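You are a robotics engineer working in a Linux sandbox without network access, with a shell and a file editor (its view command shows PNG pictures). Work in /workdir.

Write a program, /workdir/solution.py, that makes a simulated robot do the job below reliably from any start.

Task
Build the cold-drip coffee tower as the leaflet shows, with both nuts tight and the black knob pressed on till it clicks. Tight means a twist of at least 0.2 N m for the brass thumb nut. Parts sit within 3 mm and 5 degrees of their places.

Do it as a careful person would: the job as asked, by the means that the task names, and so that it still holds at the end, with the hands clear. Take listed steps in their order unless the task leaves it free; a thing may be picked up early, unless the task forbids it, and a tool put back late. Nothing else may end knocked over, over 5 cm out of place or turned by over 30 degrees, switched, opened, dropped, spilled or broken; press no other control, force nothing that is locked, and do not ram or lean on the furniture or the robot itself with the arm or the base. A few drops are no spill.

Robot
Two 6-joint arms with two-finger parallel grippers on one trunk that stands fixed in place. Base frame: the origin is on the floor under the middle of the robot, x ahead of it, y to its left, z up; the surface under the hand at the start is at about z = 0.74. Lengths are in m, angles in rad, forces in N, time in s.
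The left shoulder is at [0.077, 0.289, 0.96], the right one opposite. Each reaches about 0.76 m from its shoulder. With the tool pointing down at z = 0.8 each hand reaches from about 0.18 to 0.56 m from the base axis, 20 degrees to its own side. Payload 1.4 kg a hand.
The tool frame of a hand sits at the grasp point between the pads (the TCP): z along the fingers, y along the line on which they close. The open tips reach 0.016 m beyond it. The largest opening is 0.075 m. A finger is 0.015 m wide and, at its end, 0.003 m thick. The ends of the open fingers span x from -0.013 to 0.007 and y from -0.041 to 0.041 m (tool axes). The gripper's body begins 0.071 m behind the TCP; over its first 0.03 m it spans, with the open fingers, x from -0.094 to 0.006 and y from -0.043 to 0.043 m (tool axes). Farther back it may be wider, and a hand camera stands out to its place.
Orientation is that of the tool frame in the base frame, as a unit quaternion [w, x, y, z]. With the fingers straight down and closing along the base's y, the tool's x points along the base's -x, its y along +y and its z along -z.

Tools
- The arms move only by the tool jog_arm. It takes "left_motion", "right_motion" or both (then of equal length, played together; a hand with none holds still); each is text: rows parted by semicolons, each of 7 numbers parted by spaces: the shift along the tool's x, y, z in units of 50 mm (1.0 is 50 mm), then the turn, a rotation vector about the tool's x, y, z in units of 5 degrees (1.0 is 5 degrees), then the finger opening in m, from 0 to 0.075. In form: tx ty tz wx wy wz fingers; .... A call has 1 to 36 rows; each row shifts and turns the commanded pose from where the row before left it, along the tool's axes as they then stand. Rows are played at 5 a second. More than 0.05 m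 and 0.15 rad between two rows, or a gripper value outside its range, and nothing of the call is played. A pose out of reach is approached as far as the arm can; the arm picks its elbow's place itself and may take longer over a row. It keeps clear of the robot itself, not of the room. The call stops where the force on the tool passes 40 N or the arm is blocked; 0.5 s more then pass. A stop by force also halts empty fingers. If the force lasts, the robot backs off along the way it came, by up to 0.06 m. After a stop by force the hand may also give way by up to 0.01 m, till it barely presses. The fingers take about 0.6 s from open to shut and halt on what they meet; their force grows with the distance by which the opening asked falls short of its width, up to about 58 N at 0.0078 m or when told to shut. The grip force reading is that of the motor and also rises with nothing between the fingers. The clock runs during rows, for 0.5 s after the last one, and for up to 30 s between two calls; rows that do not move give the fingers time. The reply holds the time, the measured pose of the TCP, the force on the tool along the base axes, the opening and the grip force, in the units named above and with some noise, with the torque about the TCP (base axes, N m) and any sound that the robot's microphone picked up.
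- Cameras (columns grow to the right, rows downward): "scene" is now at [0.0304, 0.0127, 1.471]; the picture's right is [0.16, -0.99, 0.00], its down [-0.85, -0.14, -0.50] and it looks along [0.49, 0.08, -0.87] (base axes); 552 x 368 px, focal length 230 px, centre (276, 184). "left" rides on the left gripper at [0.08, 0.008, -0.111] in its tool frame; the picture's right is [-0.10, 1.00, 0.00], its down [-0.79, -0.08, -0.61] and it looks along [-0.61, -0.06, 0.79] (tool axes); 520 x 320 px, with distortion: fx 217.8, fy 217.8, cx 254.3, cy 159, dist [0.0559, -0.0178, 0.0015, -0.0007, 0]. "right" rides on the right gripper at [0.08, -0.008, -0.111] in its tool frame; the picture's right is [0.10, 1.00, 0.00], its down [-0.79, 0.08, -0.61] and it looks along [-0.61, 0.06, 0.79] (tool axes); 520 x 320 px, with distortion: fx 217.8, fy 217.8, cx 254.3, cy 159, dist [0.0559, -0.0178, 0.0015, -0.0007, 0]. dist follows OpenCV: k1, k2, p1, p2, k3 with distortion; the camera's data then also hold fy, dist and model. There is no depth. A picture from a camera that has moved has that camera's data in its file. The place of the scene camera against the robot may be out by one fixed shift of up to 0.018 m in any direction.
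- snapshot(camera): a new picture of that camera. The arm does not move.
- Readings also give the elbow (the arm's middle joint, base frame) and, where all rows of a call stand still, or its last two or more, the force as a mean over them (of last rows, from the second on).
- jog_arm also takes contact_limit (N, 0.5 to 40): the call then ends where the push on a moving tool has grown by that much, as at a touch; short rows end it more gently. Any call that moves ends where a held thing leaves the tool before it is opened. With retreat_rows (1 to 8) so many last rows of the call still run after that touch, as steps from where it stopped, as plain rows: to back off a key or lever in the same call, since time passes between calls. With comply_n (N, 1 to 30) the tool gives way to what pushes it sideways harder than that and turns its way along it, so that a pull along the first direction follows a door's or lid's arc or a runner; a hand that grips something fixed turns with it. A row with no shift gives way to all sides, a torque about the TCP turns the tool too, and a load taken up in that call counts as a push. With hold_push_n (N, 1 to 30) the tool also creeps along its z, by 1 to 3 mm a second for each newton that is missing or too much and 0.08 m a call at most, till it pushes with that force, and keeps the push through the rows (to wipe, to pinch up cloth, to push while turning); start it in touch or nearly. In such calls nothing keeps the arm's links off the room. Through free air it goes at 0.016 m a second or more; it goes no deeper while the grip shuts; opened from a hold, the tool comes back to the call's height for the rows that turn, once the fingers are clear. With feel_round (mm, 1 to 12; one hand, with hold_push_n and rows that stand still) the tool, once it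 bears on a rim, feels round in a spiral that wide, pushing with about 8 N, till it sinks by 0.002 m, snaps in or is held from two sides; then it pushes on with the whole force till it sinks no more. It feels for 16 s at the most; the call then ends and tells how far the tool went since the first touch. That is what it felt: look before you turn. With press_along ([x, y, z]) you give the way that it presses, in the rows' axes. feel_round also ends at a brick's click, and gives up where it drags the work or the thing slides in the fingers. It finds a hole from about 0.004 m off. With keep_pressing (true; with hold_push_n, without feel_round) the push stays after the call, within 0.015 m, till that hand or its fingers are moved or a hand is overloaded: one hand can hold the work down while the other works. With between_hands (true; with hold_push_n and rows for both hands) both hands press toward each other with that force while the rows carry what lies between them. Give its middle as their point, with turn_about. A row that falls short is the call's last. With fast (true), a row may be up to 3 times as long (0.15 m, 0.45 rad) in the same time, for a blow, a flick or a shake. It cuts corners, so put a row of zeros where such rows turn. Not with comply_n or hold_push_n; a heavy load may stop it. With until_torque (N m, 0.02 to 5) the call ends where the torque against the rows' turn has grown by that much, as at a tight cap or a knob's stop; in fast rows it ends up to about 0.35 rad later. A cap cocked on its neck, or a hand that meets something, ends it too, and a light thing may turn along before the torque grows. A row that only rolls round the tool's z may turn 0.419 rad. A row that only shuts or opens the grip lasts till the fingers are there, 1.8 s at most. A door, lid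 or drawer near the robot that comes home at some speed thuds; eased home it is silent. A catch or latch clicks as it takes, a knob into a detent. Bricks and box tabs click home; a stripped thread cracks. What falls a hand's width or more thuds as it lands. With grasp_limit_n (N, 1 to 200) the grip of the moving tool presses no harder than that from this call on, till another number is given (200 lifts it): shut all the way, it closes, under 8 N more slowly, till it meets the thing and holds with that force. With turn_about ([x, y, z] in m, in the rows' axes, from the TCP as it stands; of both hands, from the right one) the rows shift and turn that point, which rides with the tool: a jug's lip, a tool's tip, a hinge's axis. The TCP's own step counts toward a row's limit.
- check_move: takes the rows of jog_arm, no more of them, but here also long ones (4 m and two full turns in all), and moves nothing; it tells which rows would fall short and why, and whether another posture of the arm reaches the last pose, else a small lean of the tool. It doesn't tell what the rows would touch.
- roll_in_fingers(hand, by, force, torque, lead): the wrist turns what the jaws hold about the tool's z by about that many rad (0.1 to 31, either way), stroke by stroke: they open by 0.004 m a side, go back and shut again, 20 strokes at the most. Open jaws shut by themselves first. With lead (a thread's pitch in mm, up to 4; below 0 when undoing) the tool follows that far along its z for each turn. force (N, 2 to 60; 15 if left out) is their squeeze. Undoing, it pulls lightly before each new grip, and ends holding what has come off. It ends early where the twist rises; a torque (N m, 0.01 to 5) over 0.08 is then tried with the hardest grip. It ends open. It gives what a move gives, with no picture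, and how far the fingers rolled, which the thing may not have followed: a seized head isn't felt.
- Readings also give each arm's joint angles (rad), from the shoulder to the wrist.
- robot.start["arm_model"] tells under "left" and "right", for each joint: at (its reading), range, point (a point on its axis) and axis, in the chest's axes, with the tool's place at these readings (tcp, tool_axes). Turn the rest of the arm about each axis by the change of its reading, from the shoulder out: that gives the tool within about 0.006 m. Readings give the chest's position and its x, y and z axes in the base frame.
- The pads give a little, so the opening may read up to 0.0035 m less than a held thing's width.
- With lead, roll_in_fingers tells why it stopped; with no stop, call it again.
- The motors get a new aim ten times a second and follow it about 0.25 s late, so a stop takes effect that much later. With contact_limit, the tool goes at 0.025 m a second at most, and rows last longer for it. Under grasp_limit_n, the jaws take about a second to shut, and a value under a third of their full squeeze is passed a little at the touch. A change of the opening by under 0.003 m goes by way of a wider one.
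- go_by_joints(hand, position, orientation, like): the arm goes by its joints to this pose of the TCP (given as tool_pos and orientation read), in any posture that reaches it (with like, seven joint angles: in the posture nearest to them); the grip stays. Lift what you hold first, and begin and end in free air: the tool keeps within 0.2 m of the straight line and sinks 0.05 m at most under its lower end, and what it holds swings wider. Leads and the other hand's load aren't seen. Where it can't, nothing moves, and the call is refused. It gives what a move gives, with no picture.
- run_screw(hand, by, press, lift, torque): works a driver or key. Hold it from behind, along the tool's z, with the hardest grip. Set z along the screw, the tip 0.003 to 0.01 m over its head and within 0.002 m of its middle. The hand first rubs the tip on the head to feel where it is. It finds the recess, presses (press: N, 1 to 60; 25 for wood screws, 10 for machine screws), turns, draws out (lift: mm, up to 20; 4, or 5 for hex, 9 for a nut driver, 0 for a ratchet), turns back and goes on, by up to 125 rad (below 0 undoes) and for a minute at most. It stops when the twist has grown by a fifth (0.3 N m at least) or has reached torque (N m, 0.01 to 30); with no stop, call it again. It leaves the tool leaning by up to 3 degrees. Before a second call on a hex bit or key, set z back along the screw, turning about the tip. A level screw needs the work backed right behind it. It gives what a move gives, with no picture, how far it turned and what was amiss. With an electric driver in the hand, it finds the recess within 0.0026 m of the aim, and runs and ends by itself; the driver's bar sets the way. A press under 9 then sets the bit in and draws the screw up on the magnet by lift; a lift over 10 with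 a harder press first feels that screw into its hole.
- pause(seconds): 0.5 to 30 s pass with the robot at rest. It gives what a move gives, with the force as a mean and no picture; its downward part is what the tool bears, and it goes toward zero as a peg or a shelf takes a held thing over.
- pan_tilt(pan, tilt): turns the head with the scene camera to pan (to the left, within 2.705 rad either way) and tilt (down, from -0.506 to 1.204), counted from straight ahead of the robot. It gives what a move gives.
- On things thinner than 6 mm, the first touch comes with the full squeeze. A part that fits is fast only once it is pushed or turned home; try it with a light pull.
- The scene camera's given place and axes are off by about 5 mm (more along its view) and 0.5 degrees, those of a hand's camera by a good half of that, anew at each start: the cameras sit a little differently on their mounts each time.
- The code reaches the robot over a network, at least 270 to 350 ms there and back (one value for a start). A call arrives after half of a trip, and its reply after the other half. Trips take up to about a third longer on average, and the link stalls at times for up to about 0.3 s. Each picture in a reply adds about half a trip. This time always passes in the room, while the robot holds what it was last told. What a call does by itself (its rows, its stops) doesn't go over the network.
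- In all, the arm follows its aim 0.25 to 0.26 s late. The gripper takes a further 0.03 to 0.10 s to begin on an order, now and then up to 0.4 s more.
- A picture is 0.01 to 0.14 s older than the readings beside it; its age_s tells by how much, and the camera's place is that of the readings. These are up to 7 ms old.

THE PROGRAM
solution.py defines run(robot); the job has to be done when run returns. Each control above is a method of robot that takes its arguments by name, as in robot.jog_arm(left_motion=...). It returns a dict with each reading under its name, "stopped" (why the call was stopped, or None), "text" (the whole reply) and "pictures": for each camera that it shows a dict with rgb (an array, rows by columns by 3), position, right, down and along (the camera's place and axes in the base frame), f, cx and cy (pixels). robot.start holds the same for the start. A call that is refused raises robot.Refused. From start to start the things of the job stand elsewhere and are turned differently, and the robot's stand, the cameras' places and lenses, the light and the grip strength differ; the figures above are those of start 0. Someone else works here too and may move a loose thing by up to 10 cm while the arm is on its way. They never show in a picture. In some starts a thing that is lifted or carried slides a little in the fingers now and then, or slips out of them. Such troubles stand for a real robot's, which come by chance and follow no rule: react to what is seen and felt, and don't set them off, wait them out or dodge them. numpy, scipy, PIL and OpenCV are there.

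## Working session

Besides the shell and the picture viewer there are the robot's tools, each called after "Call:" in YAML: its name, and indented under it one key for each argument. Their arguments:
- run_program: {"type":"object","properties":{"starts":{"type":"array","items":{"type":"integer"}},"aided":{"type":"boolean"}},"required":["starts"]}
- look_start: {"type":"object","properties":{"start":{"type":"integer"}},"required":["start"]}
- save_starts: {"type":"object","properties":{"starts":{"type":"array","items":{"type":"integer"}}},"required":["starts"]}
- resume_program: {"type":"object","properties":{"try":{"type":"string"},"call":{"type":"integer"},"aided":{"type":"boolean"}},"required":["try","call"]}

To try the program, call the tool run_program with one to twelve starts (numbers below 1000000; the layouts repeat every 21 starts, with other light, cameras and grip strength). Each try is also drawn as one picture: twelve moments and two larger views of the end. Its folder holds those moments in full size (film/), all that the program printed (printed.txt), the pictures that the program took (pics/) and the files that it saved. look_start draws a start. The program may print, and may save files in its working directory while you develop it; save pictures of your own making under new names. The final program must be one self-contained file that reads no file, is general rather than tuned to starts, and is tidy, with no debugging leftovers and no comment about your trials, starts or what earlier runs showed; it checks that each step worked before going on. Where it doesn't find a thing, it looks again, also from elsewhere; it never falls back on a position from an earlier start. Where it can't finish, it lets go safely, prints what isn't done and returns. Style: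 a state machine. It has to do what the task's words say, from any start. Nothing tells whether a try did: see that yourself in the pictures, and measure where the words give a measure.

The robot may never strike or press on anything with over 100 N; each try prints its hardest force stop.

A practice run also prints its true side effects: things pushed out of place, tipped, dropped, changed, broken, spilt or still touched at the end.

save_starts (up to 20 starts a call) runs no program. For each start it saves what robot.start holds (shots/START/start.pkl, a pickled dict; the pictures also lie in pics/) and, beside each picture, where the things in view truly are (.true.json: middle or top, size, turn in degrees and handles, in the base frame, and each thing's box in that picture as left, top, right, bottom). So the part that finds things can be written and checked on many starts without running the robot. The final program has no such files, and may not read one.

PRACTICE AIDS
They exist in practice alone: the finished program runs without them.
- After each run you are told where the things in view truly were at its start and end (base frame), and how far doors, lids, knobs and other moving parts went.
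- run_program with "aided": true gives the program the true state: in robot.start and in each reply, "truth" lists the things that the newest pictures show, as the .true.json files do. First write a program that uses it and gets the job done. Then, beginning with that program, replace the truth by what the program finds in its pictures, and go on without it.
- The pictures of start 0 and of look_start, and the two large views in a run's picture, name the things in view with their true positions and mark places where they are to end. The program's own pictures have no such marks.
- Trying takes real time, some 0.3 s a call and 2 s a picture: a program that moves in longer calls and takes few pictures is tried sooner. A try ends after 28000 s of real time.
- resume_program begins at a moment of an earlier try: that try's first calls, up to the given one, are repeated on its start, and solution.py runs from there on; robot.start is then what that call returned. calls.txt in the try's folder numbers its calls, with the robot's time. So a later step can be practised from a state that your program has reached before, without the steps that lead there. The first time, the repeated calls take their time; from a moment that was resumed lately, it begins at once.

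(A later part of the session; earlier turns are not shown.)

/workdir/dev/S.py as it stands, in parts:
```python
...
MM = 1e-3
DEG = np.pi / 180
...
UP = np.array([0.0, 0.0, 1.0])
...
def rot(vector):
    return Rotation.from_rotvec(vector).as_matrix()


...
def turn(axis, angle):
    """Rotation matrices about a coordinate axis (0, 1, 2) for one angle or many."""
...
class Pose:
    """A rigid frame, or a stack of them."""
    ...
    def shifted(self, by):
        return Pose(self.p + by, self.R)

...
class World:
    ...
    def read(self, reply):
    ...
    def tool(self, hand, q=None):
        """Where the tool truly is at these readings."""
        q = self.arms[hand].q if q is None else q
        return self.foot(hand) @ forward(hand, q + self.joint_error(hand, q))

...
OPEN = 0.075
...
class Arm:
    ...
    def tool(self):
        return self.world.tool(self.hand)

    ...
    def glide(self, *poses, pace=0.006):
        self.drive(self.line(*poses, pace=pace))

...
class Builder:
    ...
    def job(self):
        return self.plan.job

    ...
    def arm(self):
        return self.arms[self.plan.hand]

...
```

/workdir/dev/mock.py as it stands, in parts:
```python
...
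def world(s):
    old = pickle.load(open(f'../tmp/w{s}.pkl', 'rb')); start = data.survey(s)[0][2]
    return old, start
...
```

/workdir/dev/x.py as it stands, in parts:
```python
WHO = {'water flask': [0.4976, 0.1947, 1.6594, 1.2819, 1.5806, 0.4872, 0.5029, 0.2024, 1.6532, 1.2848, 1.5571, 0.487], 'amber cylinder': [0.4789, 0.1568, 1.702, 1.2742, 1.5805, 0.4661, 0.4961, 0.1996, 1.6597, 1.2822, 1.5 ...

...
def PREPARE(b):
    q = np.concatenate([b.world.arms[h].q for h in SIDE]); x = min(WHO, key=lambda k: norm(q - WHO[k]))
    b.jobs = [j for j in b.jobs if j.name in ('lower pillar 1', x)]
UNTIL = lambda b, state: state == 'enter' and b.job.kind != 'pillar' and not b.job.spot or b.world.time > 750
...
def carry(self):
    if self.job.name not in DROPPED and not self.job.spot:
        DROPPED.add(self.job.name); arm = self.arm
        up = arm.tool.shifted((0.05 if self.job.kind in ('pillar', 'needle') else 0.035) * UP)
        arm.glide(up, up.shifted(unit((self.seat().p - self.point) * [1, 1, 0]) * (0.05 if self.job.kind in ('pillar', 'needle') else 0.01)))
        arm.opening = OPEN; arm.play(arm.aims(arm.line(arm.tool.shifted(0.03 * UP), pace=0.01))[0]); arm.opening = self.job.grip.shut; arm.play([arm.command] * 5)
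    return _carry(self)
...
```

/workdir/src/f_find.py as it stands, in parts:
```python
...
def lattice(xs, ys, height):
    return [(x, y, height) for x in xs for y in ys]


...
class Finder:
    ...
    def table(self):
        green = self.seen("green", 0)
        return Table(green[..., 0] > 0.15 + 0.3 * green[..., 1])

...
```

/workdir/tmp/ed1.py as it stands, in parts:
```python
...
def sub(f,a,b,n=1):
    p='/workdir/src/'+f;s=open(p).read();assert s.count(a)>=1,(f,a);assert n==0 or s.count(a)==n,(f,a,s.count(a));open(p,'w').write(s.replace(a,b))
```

Call:
run_program:
  starts: [52,53,54,55]
  aided: true

```text
start 52: the program ran to its end; ended at 362 s after 170 calls; force stops 0; side effects: none; picture: runs/039_start52/film.png
truly, at the start (base frame, m): tower base middle [0.409, 0.093, 0.857], turned 85.0 degrees; cork mat middle [0.296, 0.046, 0.745], turned -105.0 degrees; glass carafe middle [0.407, -0.044, 0.769], turned -107.0 degrees; white funnel lid middle [0.313, -0.051, 0.747], turned 45.0 degrees; wooden pillar middle [0.536, -0.083, 0.793], turned -96.0 degrees; wooden pillar middle [0.531, -0.13, 0.793], turned -96.0 degrees; wooden pillar middle [0.584, -0.088, 0.793], turned -96.0 degrees; wooden pillar middle [0.579, -0.136, 0.793], turned -96.0 degrees; tower shelf middle [0.536, 0.04, 0.745], turned -77.0 degrees; black collar middle [0.277, 0.137, 0.748], turned -8.0 degrees; tower shelf middle [0.563, 0.282, 0.745], turned -104.0 degrees; black collar middle [0.283, 0.268, 0.748], turned 97.0 degrees; amber grounds cylinder middle [0.384, 0.263, 0.773], turned -8.0 degrees; ceramic filter disc middle [0.462, 0.293, 0.761], turned 81.0 degrees; steel drip dish middle [0.402, 0.424, 0.747], turned -111.0 degrees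; blue water flask middle [0.311, 0.392, 0.779], turned -19.0 degrees
truly, at the end (base frame, m): tower base middle [0.409, 0.093, 0.857], turned 85.0 degrees; cork mat middle [0.296, 0.046, 0.745], turned -105.0 degrees; glass carafe middle [0.407, -0.044, 0.769], turned -107.0 degrees; white funnel lid middle [0.313, -0.051, 0.747], turned 45.0 degrees; wooden pillar middle [0.498, -0.051, 0.785], turned -97.0 degrees; wooden pillar middle [0.528, -0.13, 0.793], turned -93.0 degrees; wooden pillar middle [0.404, 0.034, 0.803], turned -29.0 degrees; wooden pillar middle [0.576, -0.133, 0.793], turned -93.0 degrees; tower shelf middle [0.536, 0.04, 0.745], turned -77.0 degrees; black collar middle [0.277, 0.137, 0.748], turned -8.0 degrees; tower shelf middle [0.563, 0.282, 0.745], turned -104.0 degrees; black collar middle [0.283, 0.268, 0.748], turned 97.0 degrees; amber grounds cylinder middle [0.384, 0.263, 0.773], turned -8.0 degrees; ceramic filter disc middle [0.462, 0.293, 0.761], turned 81.0 degrees; steel drip dish middle [0.402, 0.424, 0.747], turned -111.0 degrees; blue water flask middle [0.281, 0.367, 0.777], turned -28.0 degrees
Setback in state carry: the pillar has left the fingers
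lower pillar 1: seated at 160 s, 0.9 mm and 0.2 degrees from its place
Setback in state carry: the flask has left the fingers
Not done: water flask

start 53: the program ran to its end; ended at 322 s after 137 calls; force stops 0; side effects: ct column is still touched; picture: runs/039_start53/film.png
truly, at the start (base frame, m): tower base middle [0.365, 0.087, 0.857], turned -83.0 degrees; cork mat middle [0.236, 0.061, 0.745], turned 160.0 degrees; glass carafe middle [0.334, -0.068, 0.769], turned -95.0 degrees; white funnel lid middle [0.231, -0.034, 0.747], turned -65.0 degrees; wooden pillar middle [0.474, -0.068, 0.793], turned -90.0 degrees; wooden pillar middle [0.474, -0.116, 0.793], turned -90.0 degrees; wooden pillar middle [0.522, -0.068, 0.793], turned -90.0 degrees; wooden pillar middle [0.522, -0.116, 0.793], turned -90.0 degrees; tower shelf middle [0.491, 0.049, 0.745], turned -94.0 degrees; black collar middle [0.238, 0.147, 0.748], turned 163.0 degrees; tower shelf middle [0.505, 0.282, 0.745], turned -87.0 degrees; black collar middle [0.239, 0.242, 0.748], turned 135.0 degrees; amber grounds cylinder middle [0.346, 0.234, 0.773], turned -90.0 degrees; ceramic filter disc middle [0.419, 0.229, 0.761], turned -115.0 degrees; steel drip dish middle [0.242, 0.35, 0.747], turned -106.0 degrees; blue water flask middle [0.414, 0.316, 0.779], turned 61.0 degrees
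truly, at the end (base frame, m): tower base middle [0.365, 0.087, 0.857], turned -83.0 degrees; cork mat middle [0.236, 0.061, 0.745], turned 160.0 degrees; glass carafe middle [0.334, -0.068, 0.769], turned -95.0 degrees; white funnel lid middle [0.231, -0.034, 0.747], turned -65.0 degrees; wooden pillar middle [0.469, -0.07, 0.793], turned -91.0 degrees; wooden pillar middle [0.388, -0.114, 0.748], turned -70.0 degrees; wooden pillar middle [0.372, 0.027, 0.803], turned -14.0 degrees; wooden pillar middle [0.519, -0.117, 0.793], turned -89.0 degrees; tower shelf middle [0.491, 0.049, 0.745], turned -94.0 degrees; black collar middle [0.238, 0.147, 0.748], turned 163.0 degrees; tower shelf middle [0.505, 0.282, 0.745], turned -87.0 degrees; black collar middle [0.239, 0.242, 0.748], turned 135.0 degrees; amber grounds cylinder middle [0.366, 0.088, 0.906], turned -107.0 degrees; ceramic filter disc middle [0.419, 0.229, 0.761], turned -115.0 degrees; steel drip dish middle [0.242, 0.35, 0.747], turned -106.0 degrees; blue water flask middle [0.414, 0.316, 0.779], turned 61.0 degrees
Setback in state carry: the pillar has left the fingers
Setback in state grasp: the right hand has lost its hold
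lower pillar 1: seated at 193 s, 0.4 mm and 0.1 degrees from its place
Setback in state carry: the amber has left the fingers

start 54: the program ran to its end; ended at 303 s after 144 calls; force stops 0; side effects: ct knob is still touched; picture: runs/039_start54/film.png
truly, at the start (base frame, m): tower base middle [0.452, 0.099, 0.857], turned -91.0 degrees; cork mat middle [0.311, 0.061, 0.745], turned -69.0 degrees; glass carafe middle [0.345, -0.052, 0.769], turned -95.0 degrees; white funnel lid middle [0.232, -0.042, 0.747], turned -155.0 degrees; wooden pillar middle [0.512, -0.074, 0.793], turned -86.0 degrees; wooden pillar middle [0.515, -0.122, 0.793], turned -86.0 degrees; wooden pillar middle [0.56, -0.071, 0.793], turned -86.0 degrees; wooden pillar middle [0.563, -0.119, 0.793], turned -86.0 degrees; tower shelf middle [0.578, 0.111, 0.745], turned -90.0 degrees; black collar middle [0.284, 0.153, 0.748], turned -97.0 degrees; tower shelf middle [0.525, 0.35, 0.745], turned -177.0 degrees; black collar middle [0.325, 0.235, 0.748], turned -62.0 degrees; amber grounds cylinder middle [0.423, 0.237, 0.773], turned -117.0 degrees; ceramic filter disc middle [0.343, 0.395, 0.761], turned -97.0 degrees; steel drip dish middle [0.307, 0.325, 0.747], turned -95.0 degrees; blue water flask middle [0.392, 0.325, 0.779], turned -90.0 degrees
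truly, at the end (base frame, m): tower base middle [0.45, 0.098, 0.857], turned -92.0 degrees; cork mat middle [0.311, 0.061, 0.745], turned -69.0 degrees; glass carafe middle [0.345, -0.052, 0.769], turned -95.0 degrees; white funnel lid middle [0.232, -0.042, 0.747], turned -155.0 degrees; wooden pillar middle [0.484, -0.039, 0.785], turned -98.0 degrees; wooden pillar middle [0.448, 0.038, 0.803], turned -45.0 degrees; wooden pillar middle [0.559, -0.07, 0.793], turned -86.0 degrees; wooden pillar middle [0.562, -0.118, 0.793], turned -86.0 degrees; tower shelf middle [0.578, 0.111, 0.745], turned -90.0 degrees; black collar middle [0.284, 0.153, 0.748], turned -97.0 degrees; tower shelf middle [0.525, 0.35, 0.745], turned -177.0 degrees; black collar middle [0.325, 0.235, 0.748], turned -62.0 degrees; amber grounds cylinder middle [0.423, 0.237, 0.773], turned -117.0 degrees; ceramic filter disc middle [0.343, 0.395, 0.761], turned -97.0 degrees; steel drip dish middle [0.307, 0.325, 0.747], turned -95.0 degrees; blue water flask middle [0.392, 0.325, 0.779], turned -90.0 degrees
Setback in state carry: the pillar has left the fingers
lower pillar 1: seated at 173 s, 2.6 mm and 1.5 degrees from its place
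Setback in state carry: the knob has left the fingers

start 55: the program ran to its end; ended at 392 s after 186 calls; force stops 0; side effects: none; picture: runs/039_start55/film.png
truly, at the start (base frame, m): tower base middle [0.485, 0.14, 0.857], turned -90.0 degrees; cork mat middle [0.438, -0.005, 0.745], turned -173.0 degrees; glass carafe middle [0.588, 0.065, 0.769], turned 22.0 degrees; white funnel lid middle [0.328, 0.072, 0.747], turned -79.0 degrees; wooden pillar middle [0.609, -0.041, 0.793], turned -95.0 degrees; wooden pillar middle [0.605, -0.089, 0.793], turned -95.0 degrees; wooden pillar middle [0.657, -0.045, 0.793], turned -95.0 degrees; wooden pillar middle [0.652, -0.093, 0.793], turned -95.0 degrees; tower shelf middle [0.607, 0.236, 0.745], turned -75.0 degrees; black collar middle [0.319, 0.196, 0.748], turned -78.0 degrees; tower shelf middle [0.571, 0.403, 0.745], turned 9.0 degrees; black collar middle [0.34, 0.285, 0.748], turned 82.0 degrees; amber grounds cylinder middle [0.435, 0.289, 0.773], turned 40.0 degrees; ceramic filter disc middle [0.518, 0.288, 0.761], turned -87.0 degrees; steel drip dish middle [0.338, 0.406, 0.747], turned -3.0 degrees; blue water flask middle [0.425, 0.43, 0.779], turned 168.0 degrees
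truly, at the end (base frame, m): tower base middle [0.485, 0.14, 0.857], turned -90.0 degrees; cork mat middle [0.438, -0.005, 0.745], turned -173.0 degrees; glass carafe middle [0.588, 0.065, 0.769], turned 22.0 degrees; white funnel lid middle [0.328, 0.072, 0.747], turned -79.0 degrees; wooden pillar middle [0.572, -0.008, 0.785], turned -95.0 degrees; wooden pillar middle [0.484, 0.08, 0.803], turned -67.0 degrees; wooden pillar middle [0.652, -0.041, 0.793], turned -97.0 degrees; wooden pillar middle [0.646, -0.088, 0.793], turned -97.0 degrees; tower shelf middle [0.607, 0.236, 0.745], turned -75.0 degrees; black collar middle [0.319, 0.196, 0.748], turned -78.0 degrees; tower shelf middle [0.571, 0.403, 0.745], turned 9.0 degrees; black collar middle [0.34, 0.285, 0.748], turned 82.0 degrees; amber grounds cylinder middle [0.435, 0.289, 0.773], turned 40.0 degrees; ceramic filter disc middle [0.518, 0.288, 0.761], turned -87.0 degrees; steel drip dish middle [0.338, 0.406, 0.747], turned -3.0 degrees; blue water flask middle [0.425, 0.43, 0.779], turned 168.0 degrees
Setback in state carry: the pillar has left the fingers
lower pillar 1: seated at 153 s, 1.1 mm and 1.0 degrees from its place
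Setback in state carry: the needle has left the fingers
Not done: needle
```

```bash
cd /workdir; for s in 52 53 54 55; do echo "== $s"; grep -v -E "grasp miss| stage | align | suit " runs/039_start$s/log.txt | awk '$1>15' | cut -c1-170; done
```

```text
== 52
25 58 approach 0.73
28 66 width 16.50 28.0
31 76 REPLY ['heard: thud']
32 80 SETBACK carry the pillar has left the fingers 
34 82 PLAN lower pillar 1 left 60 0.19 1.28 -66 -5 0
41 96 approach 0.65
47 109 width 16.30 30.1
52 124 carry 0.84 [ -0.6  -0.1 230. ] [68.5 -0.5 41.4] 0.64
57 133 enter [ 0.3 -0.2 -3.7] [-1.6  0.2  0. ]
58 135 press [  0.1   0.  -11.7] [ 2.8 -1.9  1.4]
67 153 lower [ 1.2 -0.8  4.9] [0.3 0.5 2.2]
68 155 lower2 [ 0.6 -1.1  0.3] [0.3 1.  4. ]
69 156 release 33.60 33.30
72 160 CHECK lower pillar 1 0.72 [-0.2 -0.8 -0.1] 0.24 0.77
72 160 PLAN water flask left 50 0.49 0.89 66 -28 0
80 180 approach 0.70
84 190 width 57.40 17.6
88 202 SETBACK carry the flask has left the fingers 
108 236 find flask 0.35 0.34 0.31 [298.4 344.7 769. ] 90.00
108 236 find pillar 0.49 0.26 0.23 [499.5 -48.3 740. ] 0.00
170 360 FINAL
170 360 END real 329 cpu 40
== 53
23 56 approach 0.61
27 65 width 15.90 25.9
30 76 REPLY ['heard: thud']
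31 80 SETBACK carry the pillar has left the fingers 
33 82 PLAN lower pillar 1 right 60 0.15 1.26 24 7 0
40 97 approach 0.41
43 105 width 16.20 27.3
44 108 SETBACK grasp the right hand has lost its hold 
46 110 PLAN lower pillar 1 left 60 0.16 1.31 -72 7 0
54 132 amiss rack 0.46
54 132 MOVED rack [-2.3  0.2 -0. ] 0.61
54 132 approach 0.73
57 140 width 16.40 26.7
63 158 carry 0.90 [ -1.4  -2.9 232.6] [65.  -0.2 44.3] 0.57
68 166 enter [ 0.7 -0.1 -6.2] [-1.   1.7 -0.7]
69 169 press [ -0.5   0.9 -12.6] [ 0.4 -2.   1.1]
78 186 lower [0.2 0.5 1.7] [ 0.2 -1.1  0.8]
79 188 lower2 [-0.9 -0.4 -1.2] [-1.2  2.3  2. ]
80 189 release 33.60 33.10
83 193 CHECK lower pillar 1 0.74 [-0.4 -0.2 -0.1] 0.09 0.78
83 193 PLAN amber cylinder left 15 0.13 0.30 6 -84 0
91 215 approach 0.73
93 222 width 51.20 16.4
97 236 SETBACK carry the amber has left the fingers 
116 266 find amber 0.56 0.44 0.43 [337.6 223.3 740. ] 0.00
116 266 find pillar 0.51 0.42 0.33 [ 339.1 -134.7  748.8] 90.00
116 266 find pillar 0.18 0.16 0.15 [ 346.1 -235.8  740. ] 0.00
116 266 PLAN amber cylinder right 50 0.33 0.96 24 6 0
125 291 amiss filter 0.35
125 291 find filter 0.31 0.28 0.07 [414.3 225.4 740. ] 0.00
125 291 approach 0.59
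129 301 width 51.20 17.2
134 317 carry 0.69 [-1.3 -1.6 28.1] [40.2 -0.1 38.6] 0.62
137 320 END real 313 cpu 46
== 54
23 56 approach 0.70
26 63 width 16.80 26.1
30 78 SETBACK carry the pillar has left the fingers 
32 80 PLAN lower pillar 1 left 60 0.21 1.34 -42 -1 0
39 94 approach 0.70
44 105 width 17.20 31.2
49 119 carry 0.89 [ -3.6   0.2 233.2] [68.3  0.2 40.6] 0.38
56 131 enter [0.3 1.1 0.8] [-2.2  0.6  0.5]
57 133 press [ 0.6 -1.2  0.9] [ 0.7 -0.2  2.8]
58 136 press [ 2.3 -0.7 -0.5] [-0.4  1.9  5.7]
64 144 enter [ 0.3  0.2 -2.5] [-1.1  0.3 -0.3]
65 146 press [ -2.1  -0.4 -12. ] [ 2.  -1.5  1.6]
74 164 lower [-1.3  2.8  1.6] [-1.2  0.1  2.1]
75 166 lower2 [-1.5  1.5  1.1] [-4.9  2.6  5.5]
78 170 release 33.60 34.40
81 173 amiss base 0.48
81 173 find base 0.26 0.13 0.10 [446.2  95.8 740. ] 0.00
81 173 CHECK lower pillar 1 0.75 [1.9 1.7 0.3] 1.52 0.48
81 173 PLAN knob left 30 0.19 0.49 -66 -26 0
89 193 approach 0.85
93 202 width 22.70 36.7
97 213 SETBACK carry the knob has left the fingers 
117 248 find knob 0.71 0.38 0.34 [ 344.7 -134.7  740. ] 0.00
117 248 find pillar 0.58 0.32 0.19 [482.  -39.9 740. ] 0.00
117 248 PLAN knob right 50 0.41 0.88 36 46 0
125 266 approach 0.82
128 273 width 22.60 36.7
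133 284 amiss rack 0.45
133 284 find rack None None
133 284 carry 0.73 [ 0.2 -1.  33.6] [14.8  0.  17.4] 1.43
136 288 amiss rack 0.48
136 288 find rack None None
144 303 END real 290 cpu 36
== 55
23 53 approach 0.63
26 61 width 17.00 28.9
29 71 REPLY ['heard: thud']
30 75 SETBACK carry the pillar has left the fingers 
32 77 PLAN lower pillar 1 left 60 0.21 1.29 -30 -1 0
39 90 approach 0.62
41 96 width 16.40 27.7
46 110 carry 0.91 [ -1.    0.2 234.2] [67.1  0.  43.4] 0.33
52 120 enter [ 0.2  0.1 -1.2] [-1.3  1.   2.2]
53 122 press [-0.7  2.7 -9.9] [ 1.9 -1.7  1.1]
55 130 stir [ 1.9  0.1 -9.6] [0.8 0.2 1.5]
64 147 lower [1.4 0.3 2.6] [ 0.1 -1.   3. ]
65 149 lower2 [ 0.1 -2.1  1.5] [-1.9  1.4  5.2]
66 150 release 33.60 33.30
69 153 CHECK lower pillar 1 0.68 [-0.4 -0.5  0.9] 0.98 0.65
69 153 PLAN needle left 65 0.31 1.05 -36 -19 0
75 170 amiss rack 0.50
75 170 MOVED rack [-2.5  2.8 -0. ] 0.68
77 174 approach 0.63
81 183 width 11.10 18.6
85 198 SETBACK carry the needle has left the fingers 
105 232 find pillar 0.49 0.24 0.21 [570.1 -11.2 740. ] 0.00
105 232 find needle 0.20 0.19 0.19 [558.2 501.9 747.7] 91.30
124 269 find needle 0.26 0.25 0.24 [615.4 473.2 747.7] 91.30
186 391 FINAL
186 391 END real 362 cpu 42
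```

```bash
cd /workdir/dev; python3 show.py 039_start52 93-108 raw; cp ../tmp/a.png ../tmp/a1.png; python3 show.py 039_start55 90-105 raw; cp ../tmp/a.png ../tmp/a2.png; sed -n 1,75p ../src/f_find.py
```

```text
# ---------------------------------------------------------------- finding parts on the table

def ring(radius, height, count=10):
    return [(radius * np.cos(a), radius * np.sin(a), height) for a in np.arange(count) * 2 * np.pi / count]


def lattice(xs, ys, height):
    return [(x, y, height) for x in xs for y in ys]


# Mean and spread of brightness, red against green and blue against green, all relative to the table's green.
COLOURS = {
    "green": ((0, 0, 0), (0.35, 0.04, 0.035)), "paper": ((0.55, 0.15, 0.04), (0.25, 0.04, 0.04)),
    "walnut": ((-0.31, 0.31, -0.02), (0.2, 0.07, 0.05)), "cherry": ((-0.24, 0.43, -0.11), (0.28, 0.08, 0.08)),
    "birch": ((0.16, 0.29, -0.19), (0.3, 0.06, 0.06)), "cork": ((0.02, 0.37, -0.29), (0.2, 0.04, 0.05)),
    "brass": ((0.08, 0.33, -0.48), (0.3, 0.06, 0.19)), "black": ((-0.6, 0.14, 0.09), (0.22, 0.05, 0.04)),
    "amber": ((-0.16, 0.48, -0.29), (0.2, 0.11, 0.11)), "blue": ((0.05, -0.11, 0.31), (0.25, 0.08, 0.09)),
    "glass": ((0.18, -0.01, 0.05), (0.2, 0.04, 0.025)), "white": ((0.58, 0.13, 0.06), (0.16, 0.03, 0.025)),
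    "steel": ((0.32, 0.1, 0.09), (0.18, 0.03, 0.025)), "ceramic": ((0.4, 0.16, 0.01), (0.2, 0.03, 0.025)),
}
# Where each part shows which colour, in the order in which the parts are sought.
PROBES = {
    "leaflet": [("paper", [(x, 0.577 * z, z) for x in range(-200, 201, 25) for z in (12, 60, 130)]),
                ("green", lattice((-250, -240, -230, -220, 220, 230, 240, 250), (-5, 10), 0))],
    "base": [("walnut", lattice((-72, -48, 48, 72), (-38, -20, 20, 38), 18) + ring(18, 18, 4)), ("brass", ring(33, 22))],
    "rack": [("birch", lattice((-35, 0, 40, 68), (-36, 0, 36), 8)),
             ("cherry", [(x, y, z) for x, y in PEGS for z in (45, 70, 92)])],
    "shelf": [("walnut", lattice((-70, -48, -26, 26, 48, 70), (-22, 22), 9) + lattice((-44, -30, 30, 44), (0,), 9))],
    "flask": [("blue", ring(20, 30) + ring(20, 62))],
    "amber": [("amber", ring(17, 28) + ring(17, 54))],
    "cork": [("cork", ring(24, 9) + ring(11, 9, 5))],
    "lid": [("cherry", ring(24, 11) + ring(14, 11, 5))],
    "funnel": [("white", ring(23, 13))],
    "dish": [("steel", ring(20, 12))],
    "filter": [("ceramic", ring(16, 5))],
    "collar": [("black", ring(20, 14))],
    "nut": [("brass", ring(9, 11))],
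    "knob": [("black", ring(6, 11, 5) + ring(6, 21, 5))],
    "carafe": [("glass", ring(20, 14) + ring(20, 44))],
    "pillar": [("cherry", [(0, 0, z) for z in (15, 35, 55, 75)])],
    "needle": [],
}
# How a part that has fallen over rests: its colour, and the two points (r, z) of its profile that touch the table.
FALLEN = {
    "pillar": ("cherry", (8.8, 0), (8.8, 90)), "amber": ("amber", (26, 17), (26, 65)), "flask": ("blue", (29, 17), (29, 77)),
    "carafe": ("glass", (29, 1), (29, 57)), "needle": ("steel", (7, 29.5), (5.6, 91)), "knob": ("black", (11.7, 13), (11.6, 23)),
}
GRID = 0.003
GRID_X, GRID_Y = np.arange(0.12, 0.84, GRID), np.arange(-0.36, 0.63, GRID)


def grid_points(height):
    return np.stack(np.broadcast_arrays(GRID_X[:, None], GRID_Y, TABLE_Z + height), -1)


def rests(kind, fallen):
    """The ways in which a part may rest: its pose over a point on the table, its probes there, and headings to try."""
    yaws = {"base": np.arange(0, 180, 10), "shelf": np.arange(0, 180, 10), "rack": np.arange(0, 360, 12),
            "leaflet": np.arange(-120, -59, 4)}.get(kind, np.zeros(1)) * DEG
    found = [(Pose(), PROBES[kind], yaws)] if PROBES[kind] else []
    if fallen and kind in FALLEN:
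        colour, (r0, z0), (r1, z1) = FALLEN[kind]
        R = turn(1, np.arctan2(z1 - z0, r1 - r0))
        xs = np.linspace(-0.4, 0.4, 6) * (z1 - z0)
        probes = [(colour, lattice(xs, (-0.5 * r0, 0, 0.5 * r0) if r0 > 10 else (0,), round(r0)))]
        found.append((Pose(-R @ [r0 + r1, 0, z0 + z1] * MM / 2, R), probes, np.arange(0, 180, 10) * DEG))
    return found


class Tones:
    """A view's colours against the table's green, where no known thing covers the table."""

    def __init__(self, view):
```

View /workdir/tmp/a1.png

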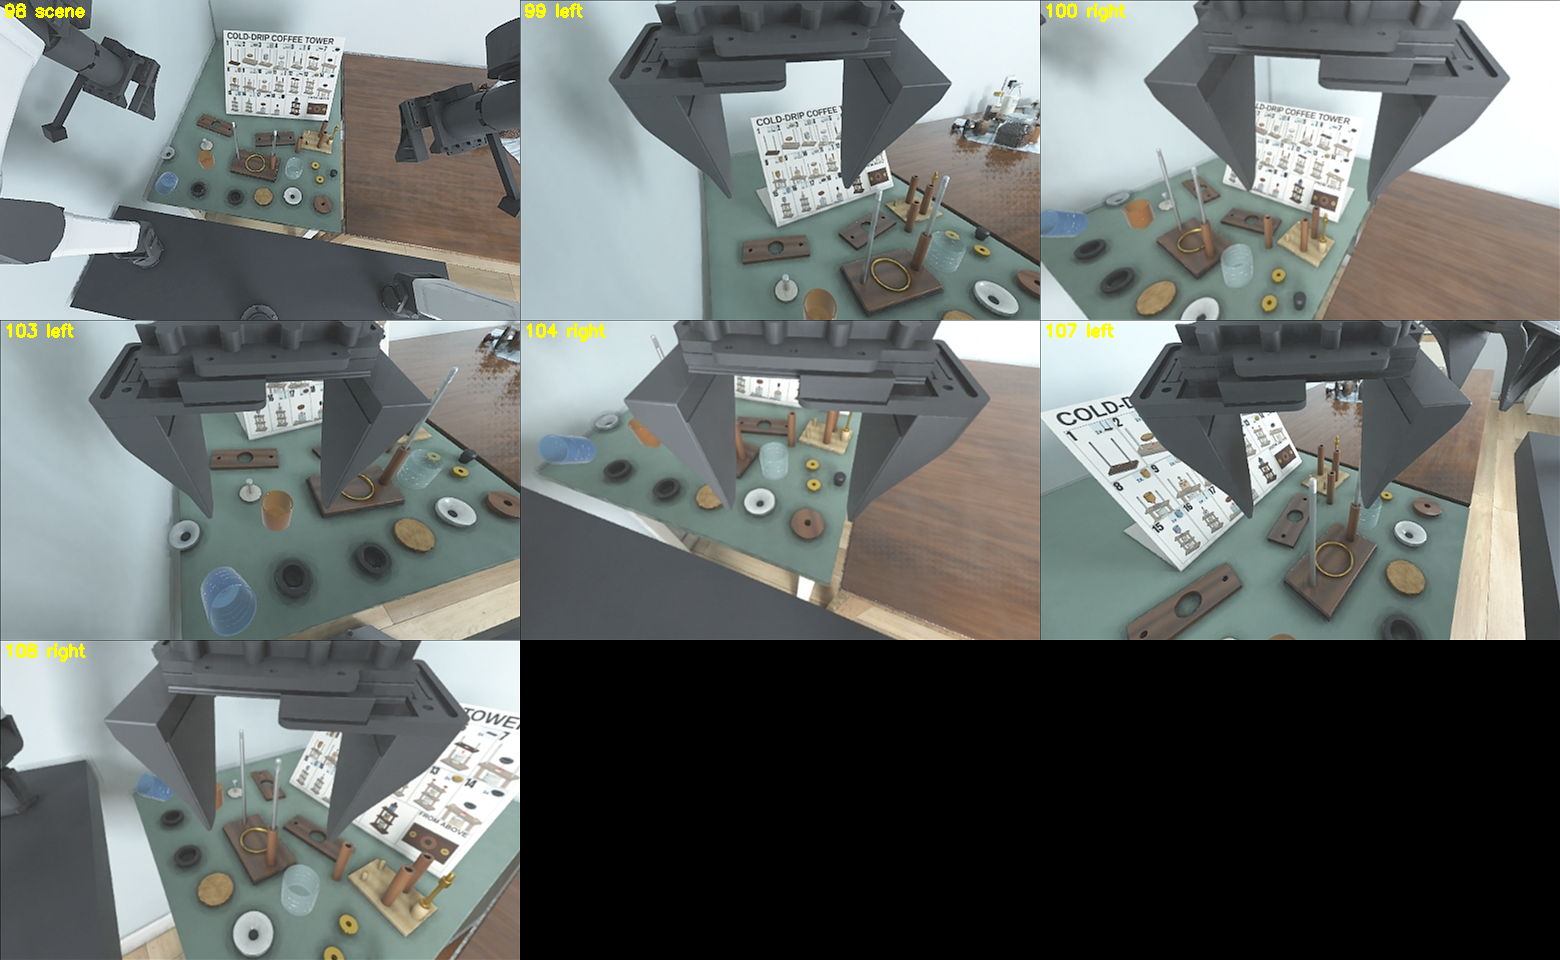

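View /workdir/tmp/a2.png

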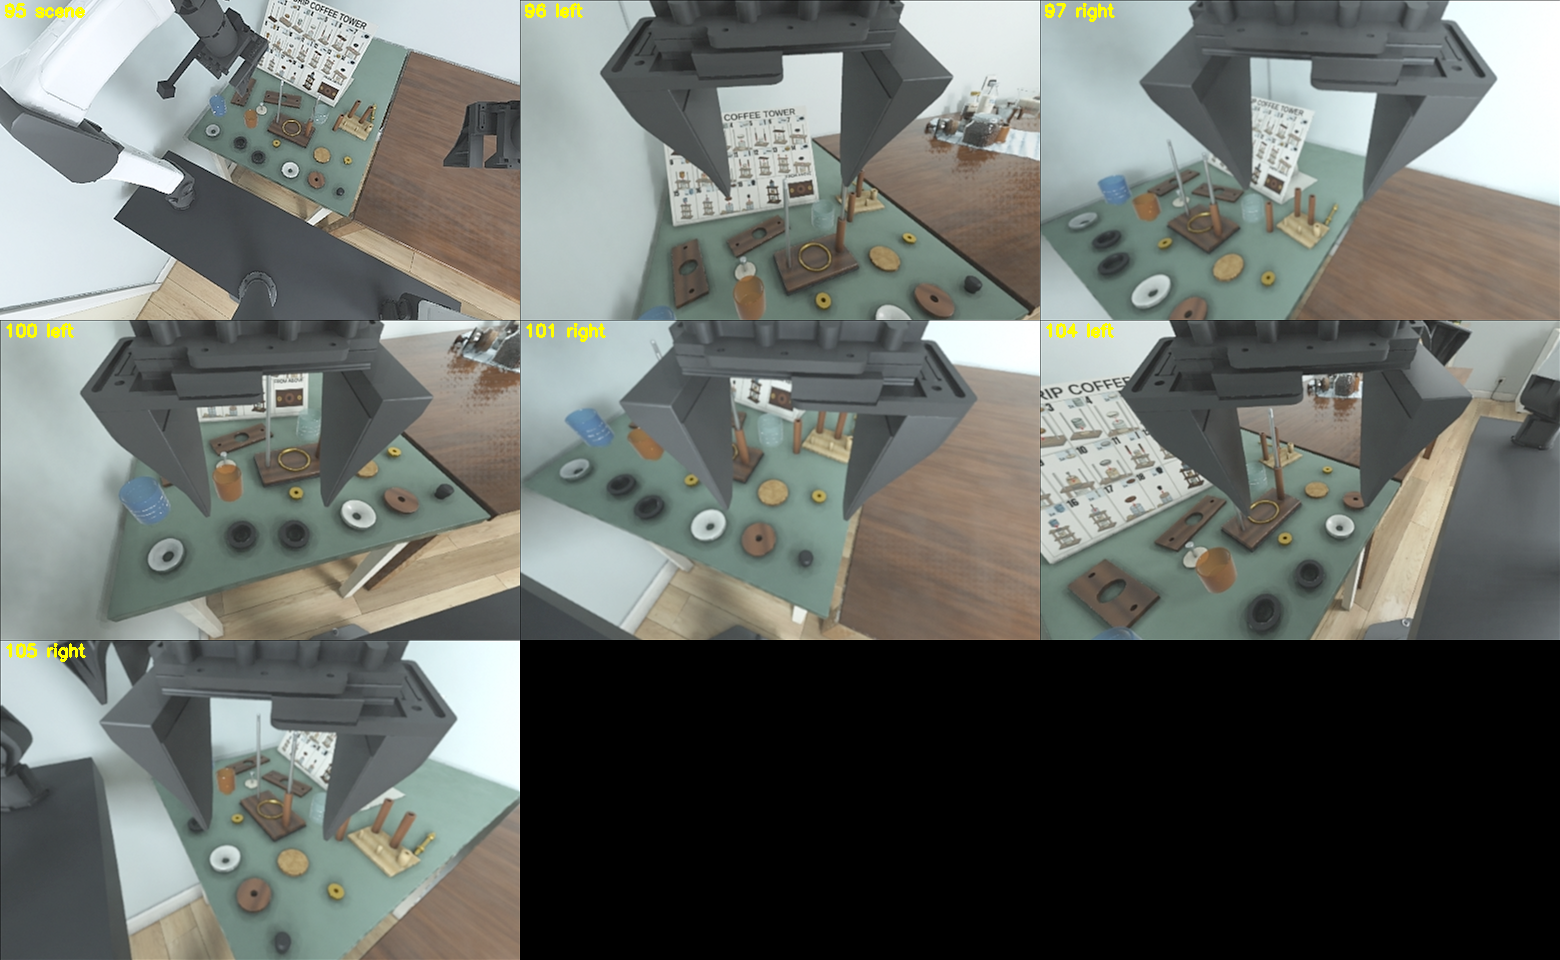

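```bash
cd /workdir/tmp; grep -n -A3 "def lying" ../src/*.py; cat > e122.py <<'EOF'
from ed1 import sub
f='f_find.py'
sub(f,'''# How a part that has fallen over rests: its colour, and the two points (r, z) of its profile that touch the table.
FALLEN = {
    "pillar": ("cherry", (8.8, 0), (8.8, 90)), "amber": ("amber", (26, 17), (26, 65)), "flask": ("blue", (29, 17), (29, 77)),
    "carafe": ("glass", (29, 1), (29, 57)), "needle": ("steel", (7, 29.5), (5.6, 91)), "knob": ("black", (11.7, 13), (11.6, 23)),
}''','''# A part that has fallen over: its colour, and points (r, z) of its profile, of which two in a row touch the table.
FALLEN = {
    "pillar": ("cherry", (8.8, 0), (8.8, 90)), "amber": ("amber", (12, 0), (26, 17), (26, 65)),
    "flask": ("blue", (12, 0), (29, 17), (29, 77)), "carafe": ("glass", (29, 1), (29, 57)),
    "needle": ("brass", (7, 29.5), (5.6, 91)), "knob": ("black", (11.7, 13), (11.6, 23)),
}''')
sub(f,'''        colour, (r0, z0), (r1, z1) = FALLEN[kind]
        R = turn(1, np.arctan2(z1 - z0, r1 - r0))
        xs = np.linspace(-0.4, 0.4, 6) * (z1 - z0)
        probes = [(colour, lattice(xs, (-0.5 * r0, 0, 0.5 * r0) if r0 > 10 else (0,), round(r0)))]
        found.append((Pose(-R @ [r0 + r1, 0, z0 + z1] * MM / 2, R), probes, np.arange(0, 180, 10) * DEG))
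''','''        colour, *points = FALLEN[kind]
        (radius, low), (_, high) = points[-2:]
        xs, ys = np.linspace(-0.4, 0.4, 6) * (high - low), (-0.5 * radius, 0, 0.5 * radius) if radius > 10 else (0,)
        for (r0, z0), (r1, z1) in zip(points, points[1:]):
            R = turn(1, np.arctan2(z1 - z0, r1 - r0))
            middle, foot = R @ [0, 0, (low + high) / 2], R @ [r0, 0, z0]
            probes = [(colour, lattice(xs, ys, round(middle[2] - foot[2])))]
            found.append((Pose(-np.array([middle[0], 0, foot[2]]) * MM, R), probes, np.arange(0, 180, 10) * DEG))
''')
EOF
python3 e122.py; cd ../dev; python3 - <<'EOF'
s=open('x.py').read()
s=s.replace("'amber cylinder':","'water flask ':").replace("'knob':","'amber cylinder':").replace("in ('lower pillar 1', x)","== x.strip()")
s=s.replace("(0.05 if self.job.kind in ('pillar', 'needle') else 0.01)","(0.03 if self.job.kind in ('pillar', 'needle') else 0.01)")
s=s.replace("        arm.opening = OPEN;","        if self.job.kind == 'needle': arm.glide(arm.tool.shifted(0.04 * UP), arm.tool.shifted([-0.12, 0, 0.04]))\n        arm.glide(Pose(arm.tool.p, rot(np.random.default_rng(int(self.world.time * 10)).normal(size=3) * [0.12, 0.12, 0]) @ arm.tool.R))\n        arm.opening = OPEN;")
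open('x.py','w').write(s); print(s)
EOF
python3 build.py harness.py x.py
```

```text
../src/a_math.py:137:def lying(pose):
../src/a_math.py-138-    return pose.tilt > 0.6
../src/a_math.py-139-
../src/a_math.py-140-
WHO = {'water flask': [0.4976, 0.1947, 1.6594, 1.2819, 1.5806, 0.4872, 0.5029, 0.2024, 1.6532, 1.2848, 1.5571, 0.487], 'water flask ': [0.4789, 0.1568, 1.702, 1.2742, 1.5805, 0.4661, 0.4961, 0.1996, 1.6597, 1.2822, 1.559, 0.4871], 'amber cylinder': [0.4339, 0.0978, 1.5942, 1.4484, 1.5844, 0.4262, 0.7039, 0.1644, 1.4773, 1.4969, 1.5545, 0.6861], 'needle': [0.3206, 0.2873, 1.5455, 1.304, 1.5782, 0.3109, -0.4523, 0.1093, 1.6696, 1.3754, 1.5832, -0.438]}

DROPPED = set()
def PREPARE(b):
    q = np.concatenate([b.world.arms[h].q for h in SIDE]); x = min(WHO, key=lambda k: norm(q - WHO[k]))
    b.jobs = [j for j in b.jobs if j.name == x.strip()]
UNTIL = lambda b, state: state == 'enter' and b.job.kind != 'pillar' and not b.job.spot or b.world.time > 750
_carry = Builder.carry
def carry(self):
    if self.job.name not in DROPPED and not self.job.spot:
        DROPPED.add(self.job.name); arm = self.arm
        up = arm.tool.shifted((0.05 if self.job.kind in ('pillar', 'needle') else 0.035) * UP)
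        arm.glide(up, up.shifted(unit((self.seat().p - self.point) * [1, 1, 0]) * (0.03 if self.job.kind in ('pillar', 'needle') else 0.01)))
        if self.job.kind == 'needle': arm.glide(arm.tool.shifted(0.04 * UP), arm.tool.shifted([-0.12, 0, 0.04]))
        arm.glide(Pose(arm.tool.p, rot(np.random.default_rng(int(self.world.time * 10)).normal(size=3) * [0.12, 0.12, 0]) @ arm.tool.R))
        arm.opening = OPEN; arm.play(arm.aims(arm.line(arm.tool.shifted(0.03 * UP), pace=0.01))[0]); arm.opening = self.job.grip.shut; arm.play([arm.command] * 5)
    return _carry(self)
Builder.carry = carry
```

Call:
run_program:
  starts: [52,53,54,55]
  aided: true

```text
start 52: the program ran to its end; ended at 150 s after 72 calls; force stops 0; side effects: ct flask is still touched; picture: runs/040_start52/film.png
truly, at the start (base frame, m): tower base middle [0.409, 0.093, 0.857], turned 85.0 degrees; cork mat middle [0.296, 0.046, 0.745], turned -105.0 degrees; glass carafe middle [0.407, -0.044, 0.769], turned -107.0 degrees; white funnel lid middle [0.313, -0.051, 0.747], turned 45.0 degrees; wooden pillar middle [0.536, -0.083, 0.793], turned -96.0 degrees; wooden pillar middle [0.531, -0.13, 0.793], turned -96.0 degrees; wooden pillar middle [0.584, -0.088, 0.793], turned -96.0 degrees; wooden pillar middle [0.579, -0.136, 0.793], turned -96.0 degrees; tower shelf middle [0.536, 0.04, 0.745], turned -77.0 degrees; black collar middle [0.277, 0.137, 0.748], turned -8.0 degrees; tower shelf middle [0.563, 0.282, 0.745], turned -104.0 degrees; black collar middle [0.283, 0.268, 0.748], turned 97.0 degrees; amber grounds cylinder middle [0.384, 0.263, 0.773], turned -8.0 degrees; ceramic filter disc middle [0.462, 0.293, 0.761], turned 81.0 degrees; steel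 drip dish middle [0.402, 0.424, 0.747], turned -111.0 degrees; blue water flask middle [0.311, 0.392, 0.779], turned -19.0 degrees
truly, at the end (base frame, m): tower base middle [0.409, 0.093, 0.857], turned 85.0 degrees; cork mat middle [0.296, 0.046, 0.745], turned -105.0 degrees; glass carafe middle [0.407, -0.044, 0.769], turned -107.0 degrees; white funnel lid middle [0.313, -0.051, 0.747], turned 45.0 degrees; wooden pillar middle [0.536, -0.083, 0.793], turned -96.0 degrees; wooden pillar middle [0.531, -0.13, 0.793], turned -96.0 degrees; wooden pillar middle [0.579, -0.136, 0.793], turned -96.0 degrees; tower shelf middle [0.536, 0.04, 0.745], turned -77.0 degrees; black collar middle [0.277, 0.137, 0.748], turned -8.0 degrees; tower shelf middle [0.563, 0.282, 0.745], turned -104.0 degrees; black collar middle [0.283, 0.268, 0.748], turned 97.0 degrees; amber grounds cylinder middle [0.384, 0.263, 0.773], turned -8.0 degrees; ceramic filter disc middle [0.462, 0.293, 0.761], turned 81.0 degrees; steel drip dish middle [0.402, 0.424, 0.747], turned -111.0 degrees; blue water flask middle [0.408, 0.093, 1.008], turned -132.0 degrees; brass valve needle middle [0.551, -0.169, 0.808], turned -96.0 degrees
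Setback in state carry: the left hand has lost its hold

start 53: the program ran to its end; ended at 231 s after 114 calls; force stops 0; side effects: none; picture: runs/040_start53/film.png
truly, at the start (base frame, m): tower base middle [0.365, 0.087, 0.857], turned -83.0 degrees; cork mat middle [0.236, 0.061, 0.745], turned 160.0 degrees; glass carafe middle [0.334, -0.068, 0.769], turned -95.0 degrees; white funnel lid middle [0.231, -0.034, 0.747], turned -65.0 degrees; wooden pillar middle [0.474, -0.068, 0.793], turned -90.0 degrees; wooden pillar middle [0.474, -0.116, 0.793], turned -90.0 degrees; wooden pillar middle [0.522, -0.068, 0.793], turned -90.0 degrees; wooden pillar middle [0.522, -0.116, 0.793], turned -90.0 degrees; tower shelf middle [0.491, 0.049, 0.745], turned -94.0 degrees; black collar middle [0.238, 0.147, 0.748], turned 163.0 degrees; tower shelf middle [0.505, 0.282, 0.745], turned -87.0 degrees; black collar middle [0.239, 0.242, 0.748], turned 135.0 degrees; amber grounds cylinder middle [0.346, 0.234, 0.773], turned -90.0 degrees; ceramic filter disc middle [0.419, 0.229, 0.761], turned -115.0 degrees; steel drip dish middle [0.242, 0.35, 0.747], turned -106.0 degrees; blue water flask middle [0.414, 0.316, 0.779], turned 61.0 degrees
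truly, at the end (base frame, m): tower base middle [0.365, 0.087, 0.857], turned -83.0 degrees; cork mat middle [0.236, 0.061, 0.745], turned 160.0 degrees; glass carafe middle [0.334, -0.068, 0.769], turned -95.0 degrees; white funnel lid middle [0.231, -0.034, 0.747], turned -65.0 degrees; wooden pillar middle [0.474, -0.068, 0.793], turned -90.0 degrees; wooden pillar middle [0.474, -0.116, 0.793], turned -90.0 degrees; wooden pillar middle [0.522, -0.068, 0.793], turned -90.0 degrees; wooden pillar middle [0.522, -0.116, 0.793], turned -90.0 degrees; tower shelf middle [0.491, 0.049, 0.745], turned -94.0 degrees; black collar middle [0.238, 0.147, 0.748], turned 163.0 degrees; tower shelf middle [0.506, 0.282, 0.745], turned -87.0 degrees; black collar middle [0.239, 0.242, 0.748], turned 135.0 degrees; amber grounds cylinder middle [0.346, 0.234, 0.773], turned -90.0 degrees; ceramic filter disc middle [0.419, 0.229, 0.761], turned -115.0 degrees; steel drip dish middle [0.242, 0.35, 0.747], turned -106.0 degrees; blue water flask middle [0.373, 0.362, 0.769], turned 44.0 degrees
Setback in state carry: the flask has left the fingers
Not done: water flask

start 54: the program ran to its end; ended at 228 s after 112 calls; force stops 0; side effects: none; picture: runs/040_start54/film.png
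truly, at the start (base frame, m): tower base middle [0.452, 0.099, 0.857], turned -91.0 degrees; cork mat middle [0.311, 0.061, 0.745], turned -69.0 degrees; glass carafe middle [0.345, -0.052, 0.769], turned -95.0 degrees; white funnel lid middle [0.232, -0.042, 0.747], turned -155.0 degrees; wooden pillar middle [0.512, -0.074, 0.793], turned -86.0 degrees; wooden pillar middle [0.515, -0.122, 0.793], turned -86.0 degrees; wooden pillar middle [0.56, -0.071, 0.793], turned -86.0 degrees; wooden pillar middle [0.563, -0.119, 0.793], turned -86.0 degrees; tower shelf middle [0.578, 0.111, 0.745], turned -90.0 degrees; black collar middle [0.284, 0.153, 0.748], turned -97.0 degrees; tower shelf middle [0.525, 0.35, 0.745], turned -177.0 degrees; black collar middle [0.325, 0.235, 0.748], turned -62.0 degrees; amber grounds cylinder middle [0.423, 0.237, 0.773], turned -117.0 degrees; ceramic filter disc middle [0.343, 0.395, 0.761], turned -97.0 degrees; steel drip dish middle [0.307, 0.325, 0.747], turned -95.0 degrees; blue water flask middle [0.392, 0.325, 0.779], turned -90.0 degrees
truly, at the end (base frame, m): tower base middle [0.452, 0.099, 0.857], turned -91.0 degrees; cork mat middle [0.311, 0.061, 0.745], turned -69.0 degrees; glass carafe middle [0.345, -0.052, 0.769], turned -95.0 degrees; white funnel lid middle [0.232, -0.042, 0.747], turned -155.0 degrees; wooden pillar middle [0.512, -0.074, 0.793], turned -86.0 degrees; wooden pillar middle [0.515, -0.122, 0.793], turned -86.0 degrees; wooden pillar middle [0.56, -0.071, 0.793], turned -86.0 degrees; wooden pillar middle [0.563, -0.119, 0.793], turned -86.0 degrees; tower shelf middle [0.578, 0.111, 0.745], turned -90.0 degrees; black collar middle [0.284, 0.153, 0.748], turned -97.0 degrees; tower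 shelf middle [0.525, 0.35, 0.745], turned -177.0 degrees; black collar middle [0.325, 0.235, 0.748], turned -62.0 degrees; amber grounds cylinder middle [0.492, 0.215, 0.766], turned -101.0 degrees; ceramic filter disc middle [0.343, 0.395, 0.761], turned -97.0 degrees; steel drip dish middle [0.307, 0.325, 0.747], turned -95.0 degrees; blue water flask middle [0.392, 0.325, 0.779], turned -90.0 degrees
Setback in state carry: the amber has left the fingers
Not done: amber cylinder

start 55: the program ran to its end; ended at 344 s after 172 calls; force stops 0; side effects: ct needle on the floor; picture: runs/040_start55/film.png
truly, at the start (base frame, m): tower base middle [0.485, 0.14, 0.857], turned -90.0 degrees; cork mat middle [0.438, -0.005, 0.745], turned -173.0 degrees; glass carafe middle [0.588, 0.065, 0.769], turned 22.0 degrees; white funnel lid middle [0.328, 0.072, 0.747], turned -79.0 degrees; wooden pillar middle [0.609, -0.041, 0.793], turned -95.0 degrees; wooden pillar middle [0.605, -0.089, 0.793], turned -95.0 degrees; wooden pillar middle [0.657, -0.045, 0.793], turned -95.0 degrees; wooden pillar middle [0.652, -0.093, 0.793], turned -95.0 degrees; tower shelf middle [0.607, 0.236, 0.745], turned -75.0 degrees; black collar middle [0.319, 0.196, 0.748], turned -78.0 degrees; tower shelf middle [0.571, 0.403, 0.745], turned 9.0 degrees; black collar middle [0.34, 0.285, 0.748], turned 82.0 degrees; amber grounds cylinder middle [0.435, 0.289, 0.773], turned 40.0 degrees; ceramic filter disc middle [0.518, 0.288, 0.761], turned -87.0 degrees; steel drip dish middle [0.338, 0.406, 0.747], turned -3.0 degrees; blue water flask middle [0.425, 0.43, 0.779], turned 168.0 degrees
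truly, at the end (base frame, m): tower base middle [0.485, 0.14, 0.857], turned -90.0 degrees; cork mat middle [0.438, -0.006, 0.745], turned -173.0 degrees; glass carafe middle [0.588, 0.065, 0.769], turned 22.0 degrees; white funnel lid middle [0.328, 0.072, 0.747], turned -79.0 degrees; wooden pillar middle [0.608, -0.041, 0.793], turned -97.0 degrees; wooden pillar middle [0.603, -0.089, 0.793], turned -97.0 degrees; wooden pillar middle [0.656, -0.047, 0.793], turned -97.0 degrees; wooden pillar middle [0.651, -0.094, 0.793], turned -97.0 degrees; tower shelf middle [0.607, 0.236, 0.745], turned -75.0 degrees; black collar middle [0.319, 0.196, 0.748], turned -78.0 degrees; tower shelf middle [0.571, 0.403, 0.745], turned 9.0 degrees; black collar middle [0.34, 0.285, 0.748], turned 82.0 degrees; amber grounds cylinder middle [0.435, 0.289, 0.773], turned 40.0 degrees; ceramic filter disc middle [0.518, 0.288, 0.761], turned -87.0 degrees; steel drip dish middle [0.338, 0.406, 0.747], turned -3.0 degrees; blue water flask middle [0.425, 0.43, 0.779], turned 168.0 degrees
Setback in state carry: the needle has left the fingers
Not done: needle
```

```bash
cd /workdir; for s in 52 53 54 55; do echo "== $s"; grep -v -E "grasp miss| stage " runs/040_start$s/log.txt | awk '$1>15' | cut -c1-170; done
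```

```text
== 52
25 50 approach 0.65
28 58 width 57.40 19.2
30 63 SETBACK carry the left hand has lost its hold 
50 97 find flask 0.64 0.51 0.43 [302.6 394.3 740. ] 0.00
50 97 PLAN water flask left 35 1.09 1.28 90 -29 0
60 120 approach 0.78
62 126 width 56.20 20.2
63 129 suit 0.15 1 -28.55
67 142 carry 0.66 [-2.9  3.2 27.3] [35.5  0.  55.7] 1.12
67 142 suit 0.15 1 -28.44
70 145 align 0.71 [-2.9  0.6 18. ] 0.82 [ 0.   7.5  0.  -9.5  4.4  0. ] [0.2 0.2 0.2]
71 148 align 0.71 [-0.7 -0.5 19.5] 0.36 [ 0.   9.2  0.  -1.   3.4  0. ] [0.3 0.3 0.3]
72 150 align 0.71 [-0.5 -0.2 19.6] 0.30 [ 0.   9.5  0.  -0.8  2.   0. ] [0.3 0.3 0.3]
72 150 END real 133 cpu 14
== 53
25 49 approach 0.75
29 59 width 57.50 16.9
34 75 SETBACK carry the flask has left the fingers 
54 110 find flask 0.45 0.42 0.30 [394.  327.4 769. ] 90.00
114 229 FINAL
114 229 END real 191 cpu 24
== 54
23 47 approach 0.72
25 53 width 50.00 15.7
30 70 SETBACK carry the amber has left the fingers 
50 103 find amber 0.52 0.46 0.44 [456.7 221.4 766. ] 90.00
112 226 FINAL
112 226 END real 186 cpu 24
== 55
23 45 approach 0.67
27 54 width 11.00 16.2
32 73 REPLY ['heard: thud']
33 78 REPLY ['heard: thud']
33 78 SETBACK carry the needle has left the fingers 
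53 112 find needle None None
72 149 find needle None None
91 185 find needle None None
110 222 find needle None None
129 259 find needle None None
148 296 find needle None None
167 333 find needle None None
172 342 FINAL
172 342 END real 261 cpu 27
```

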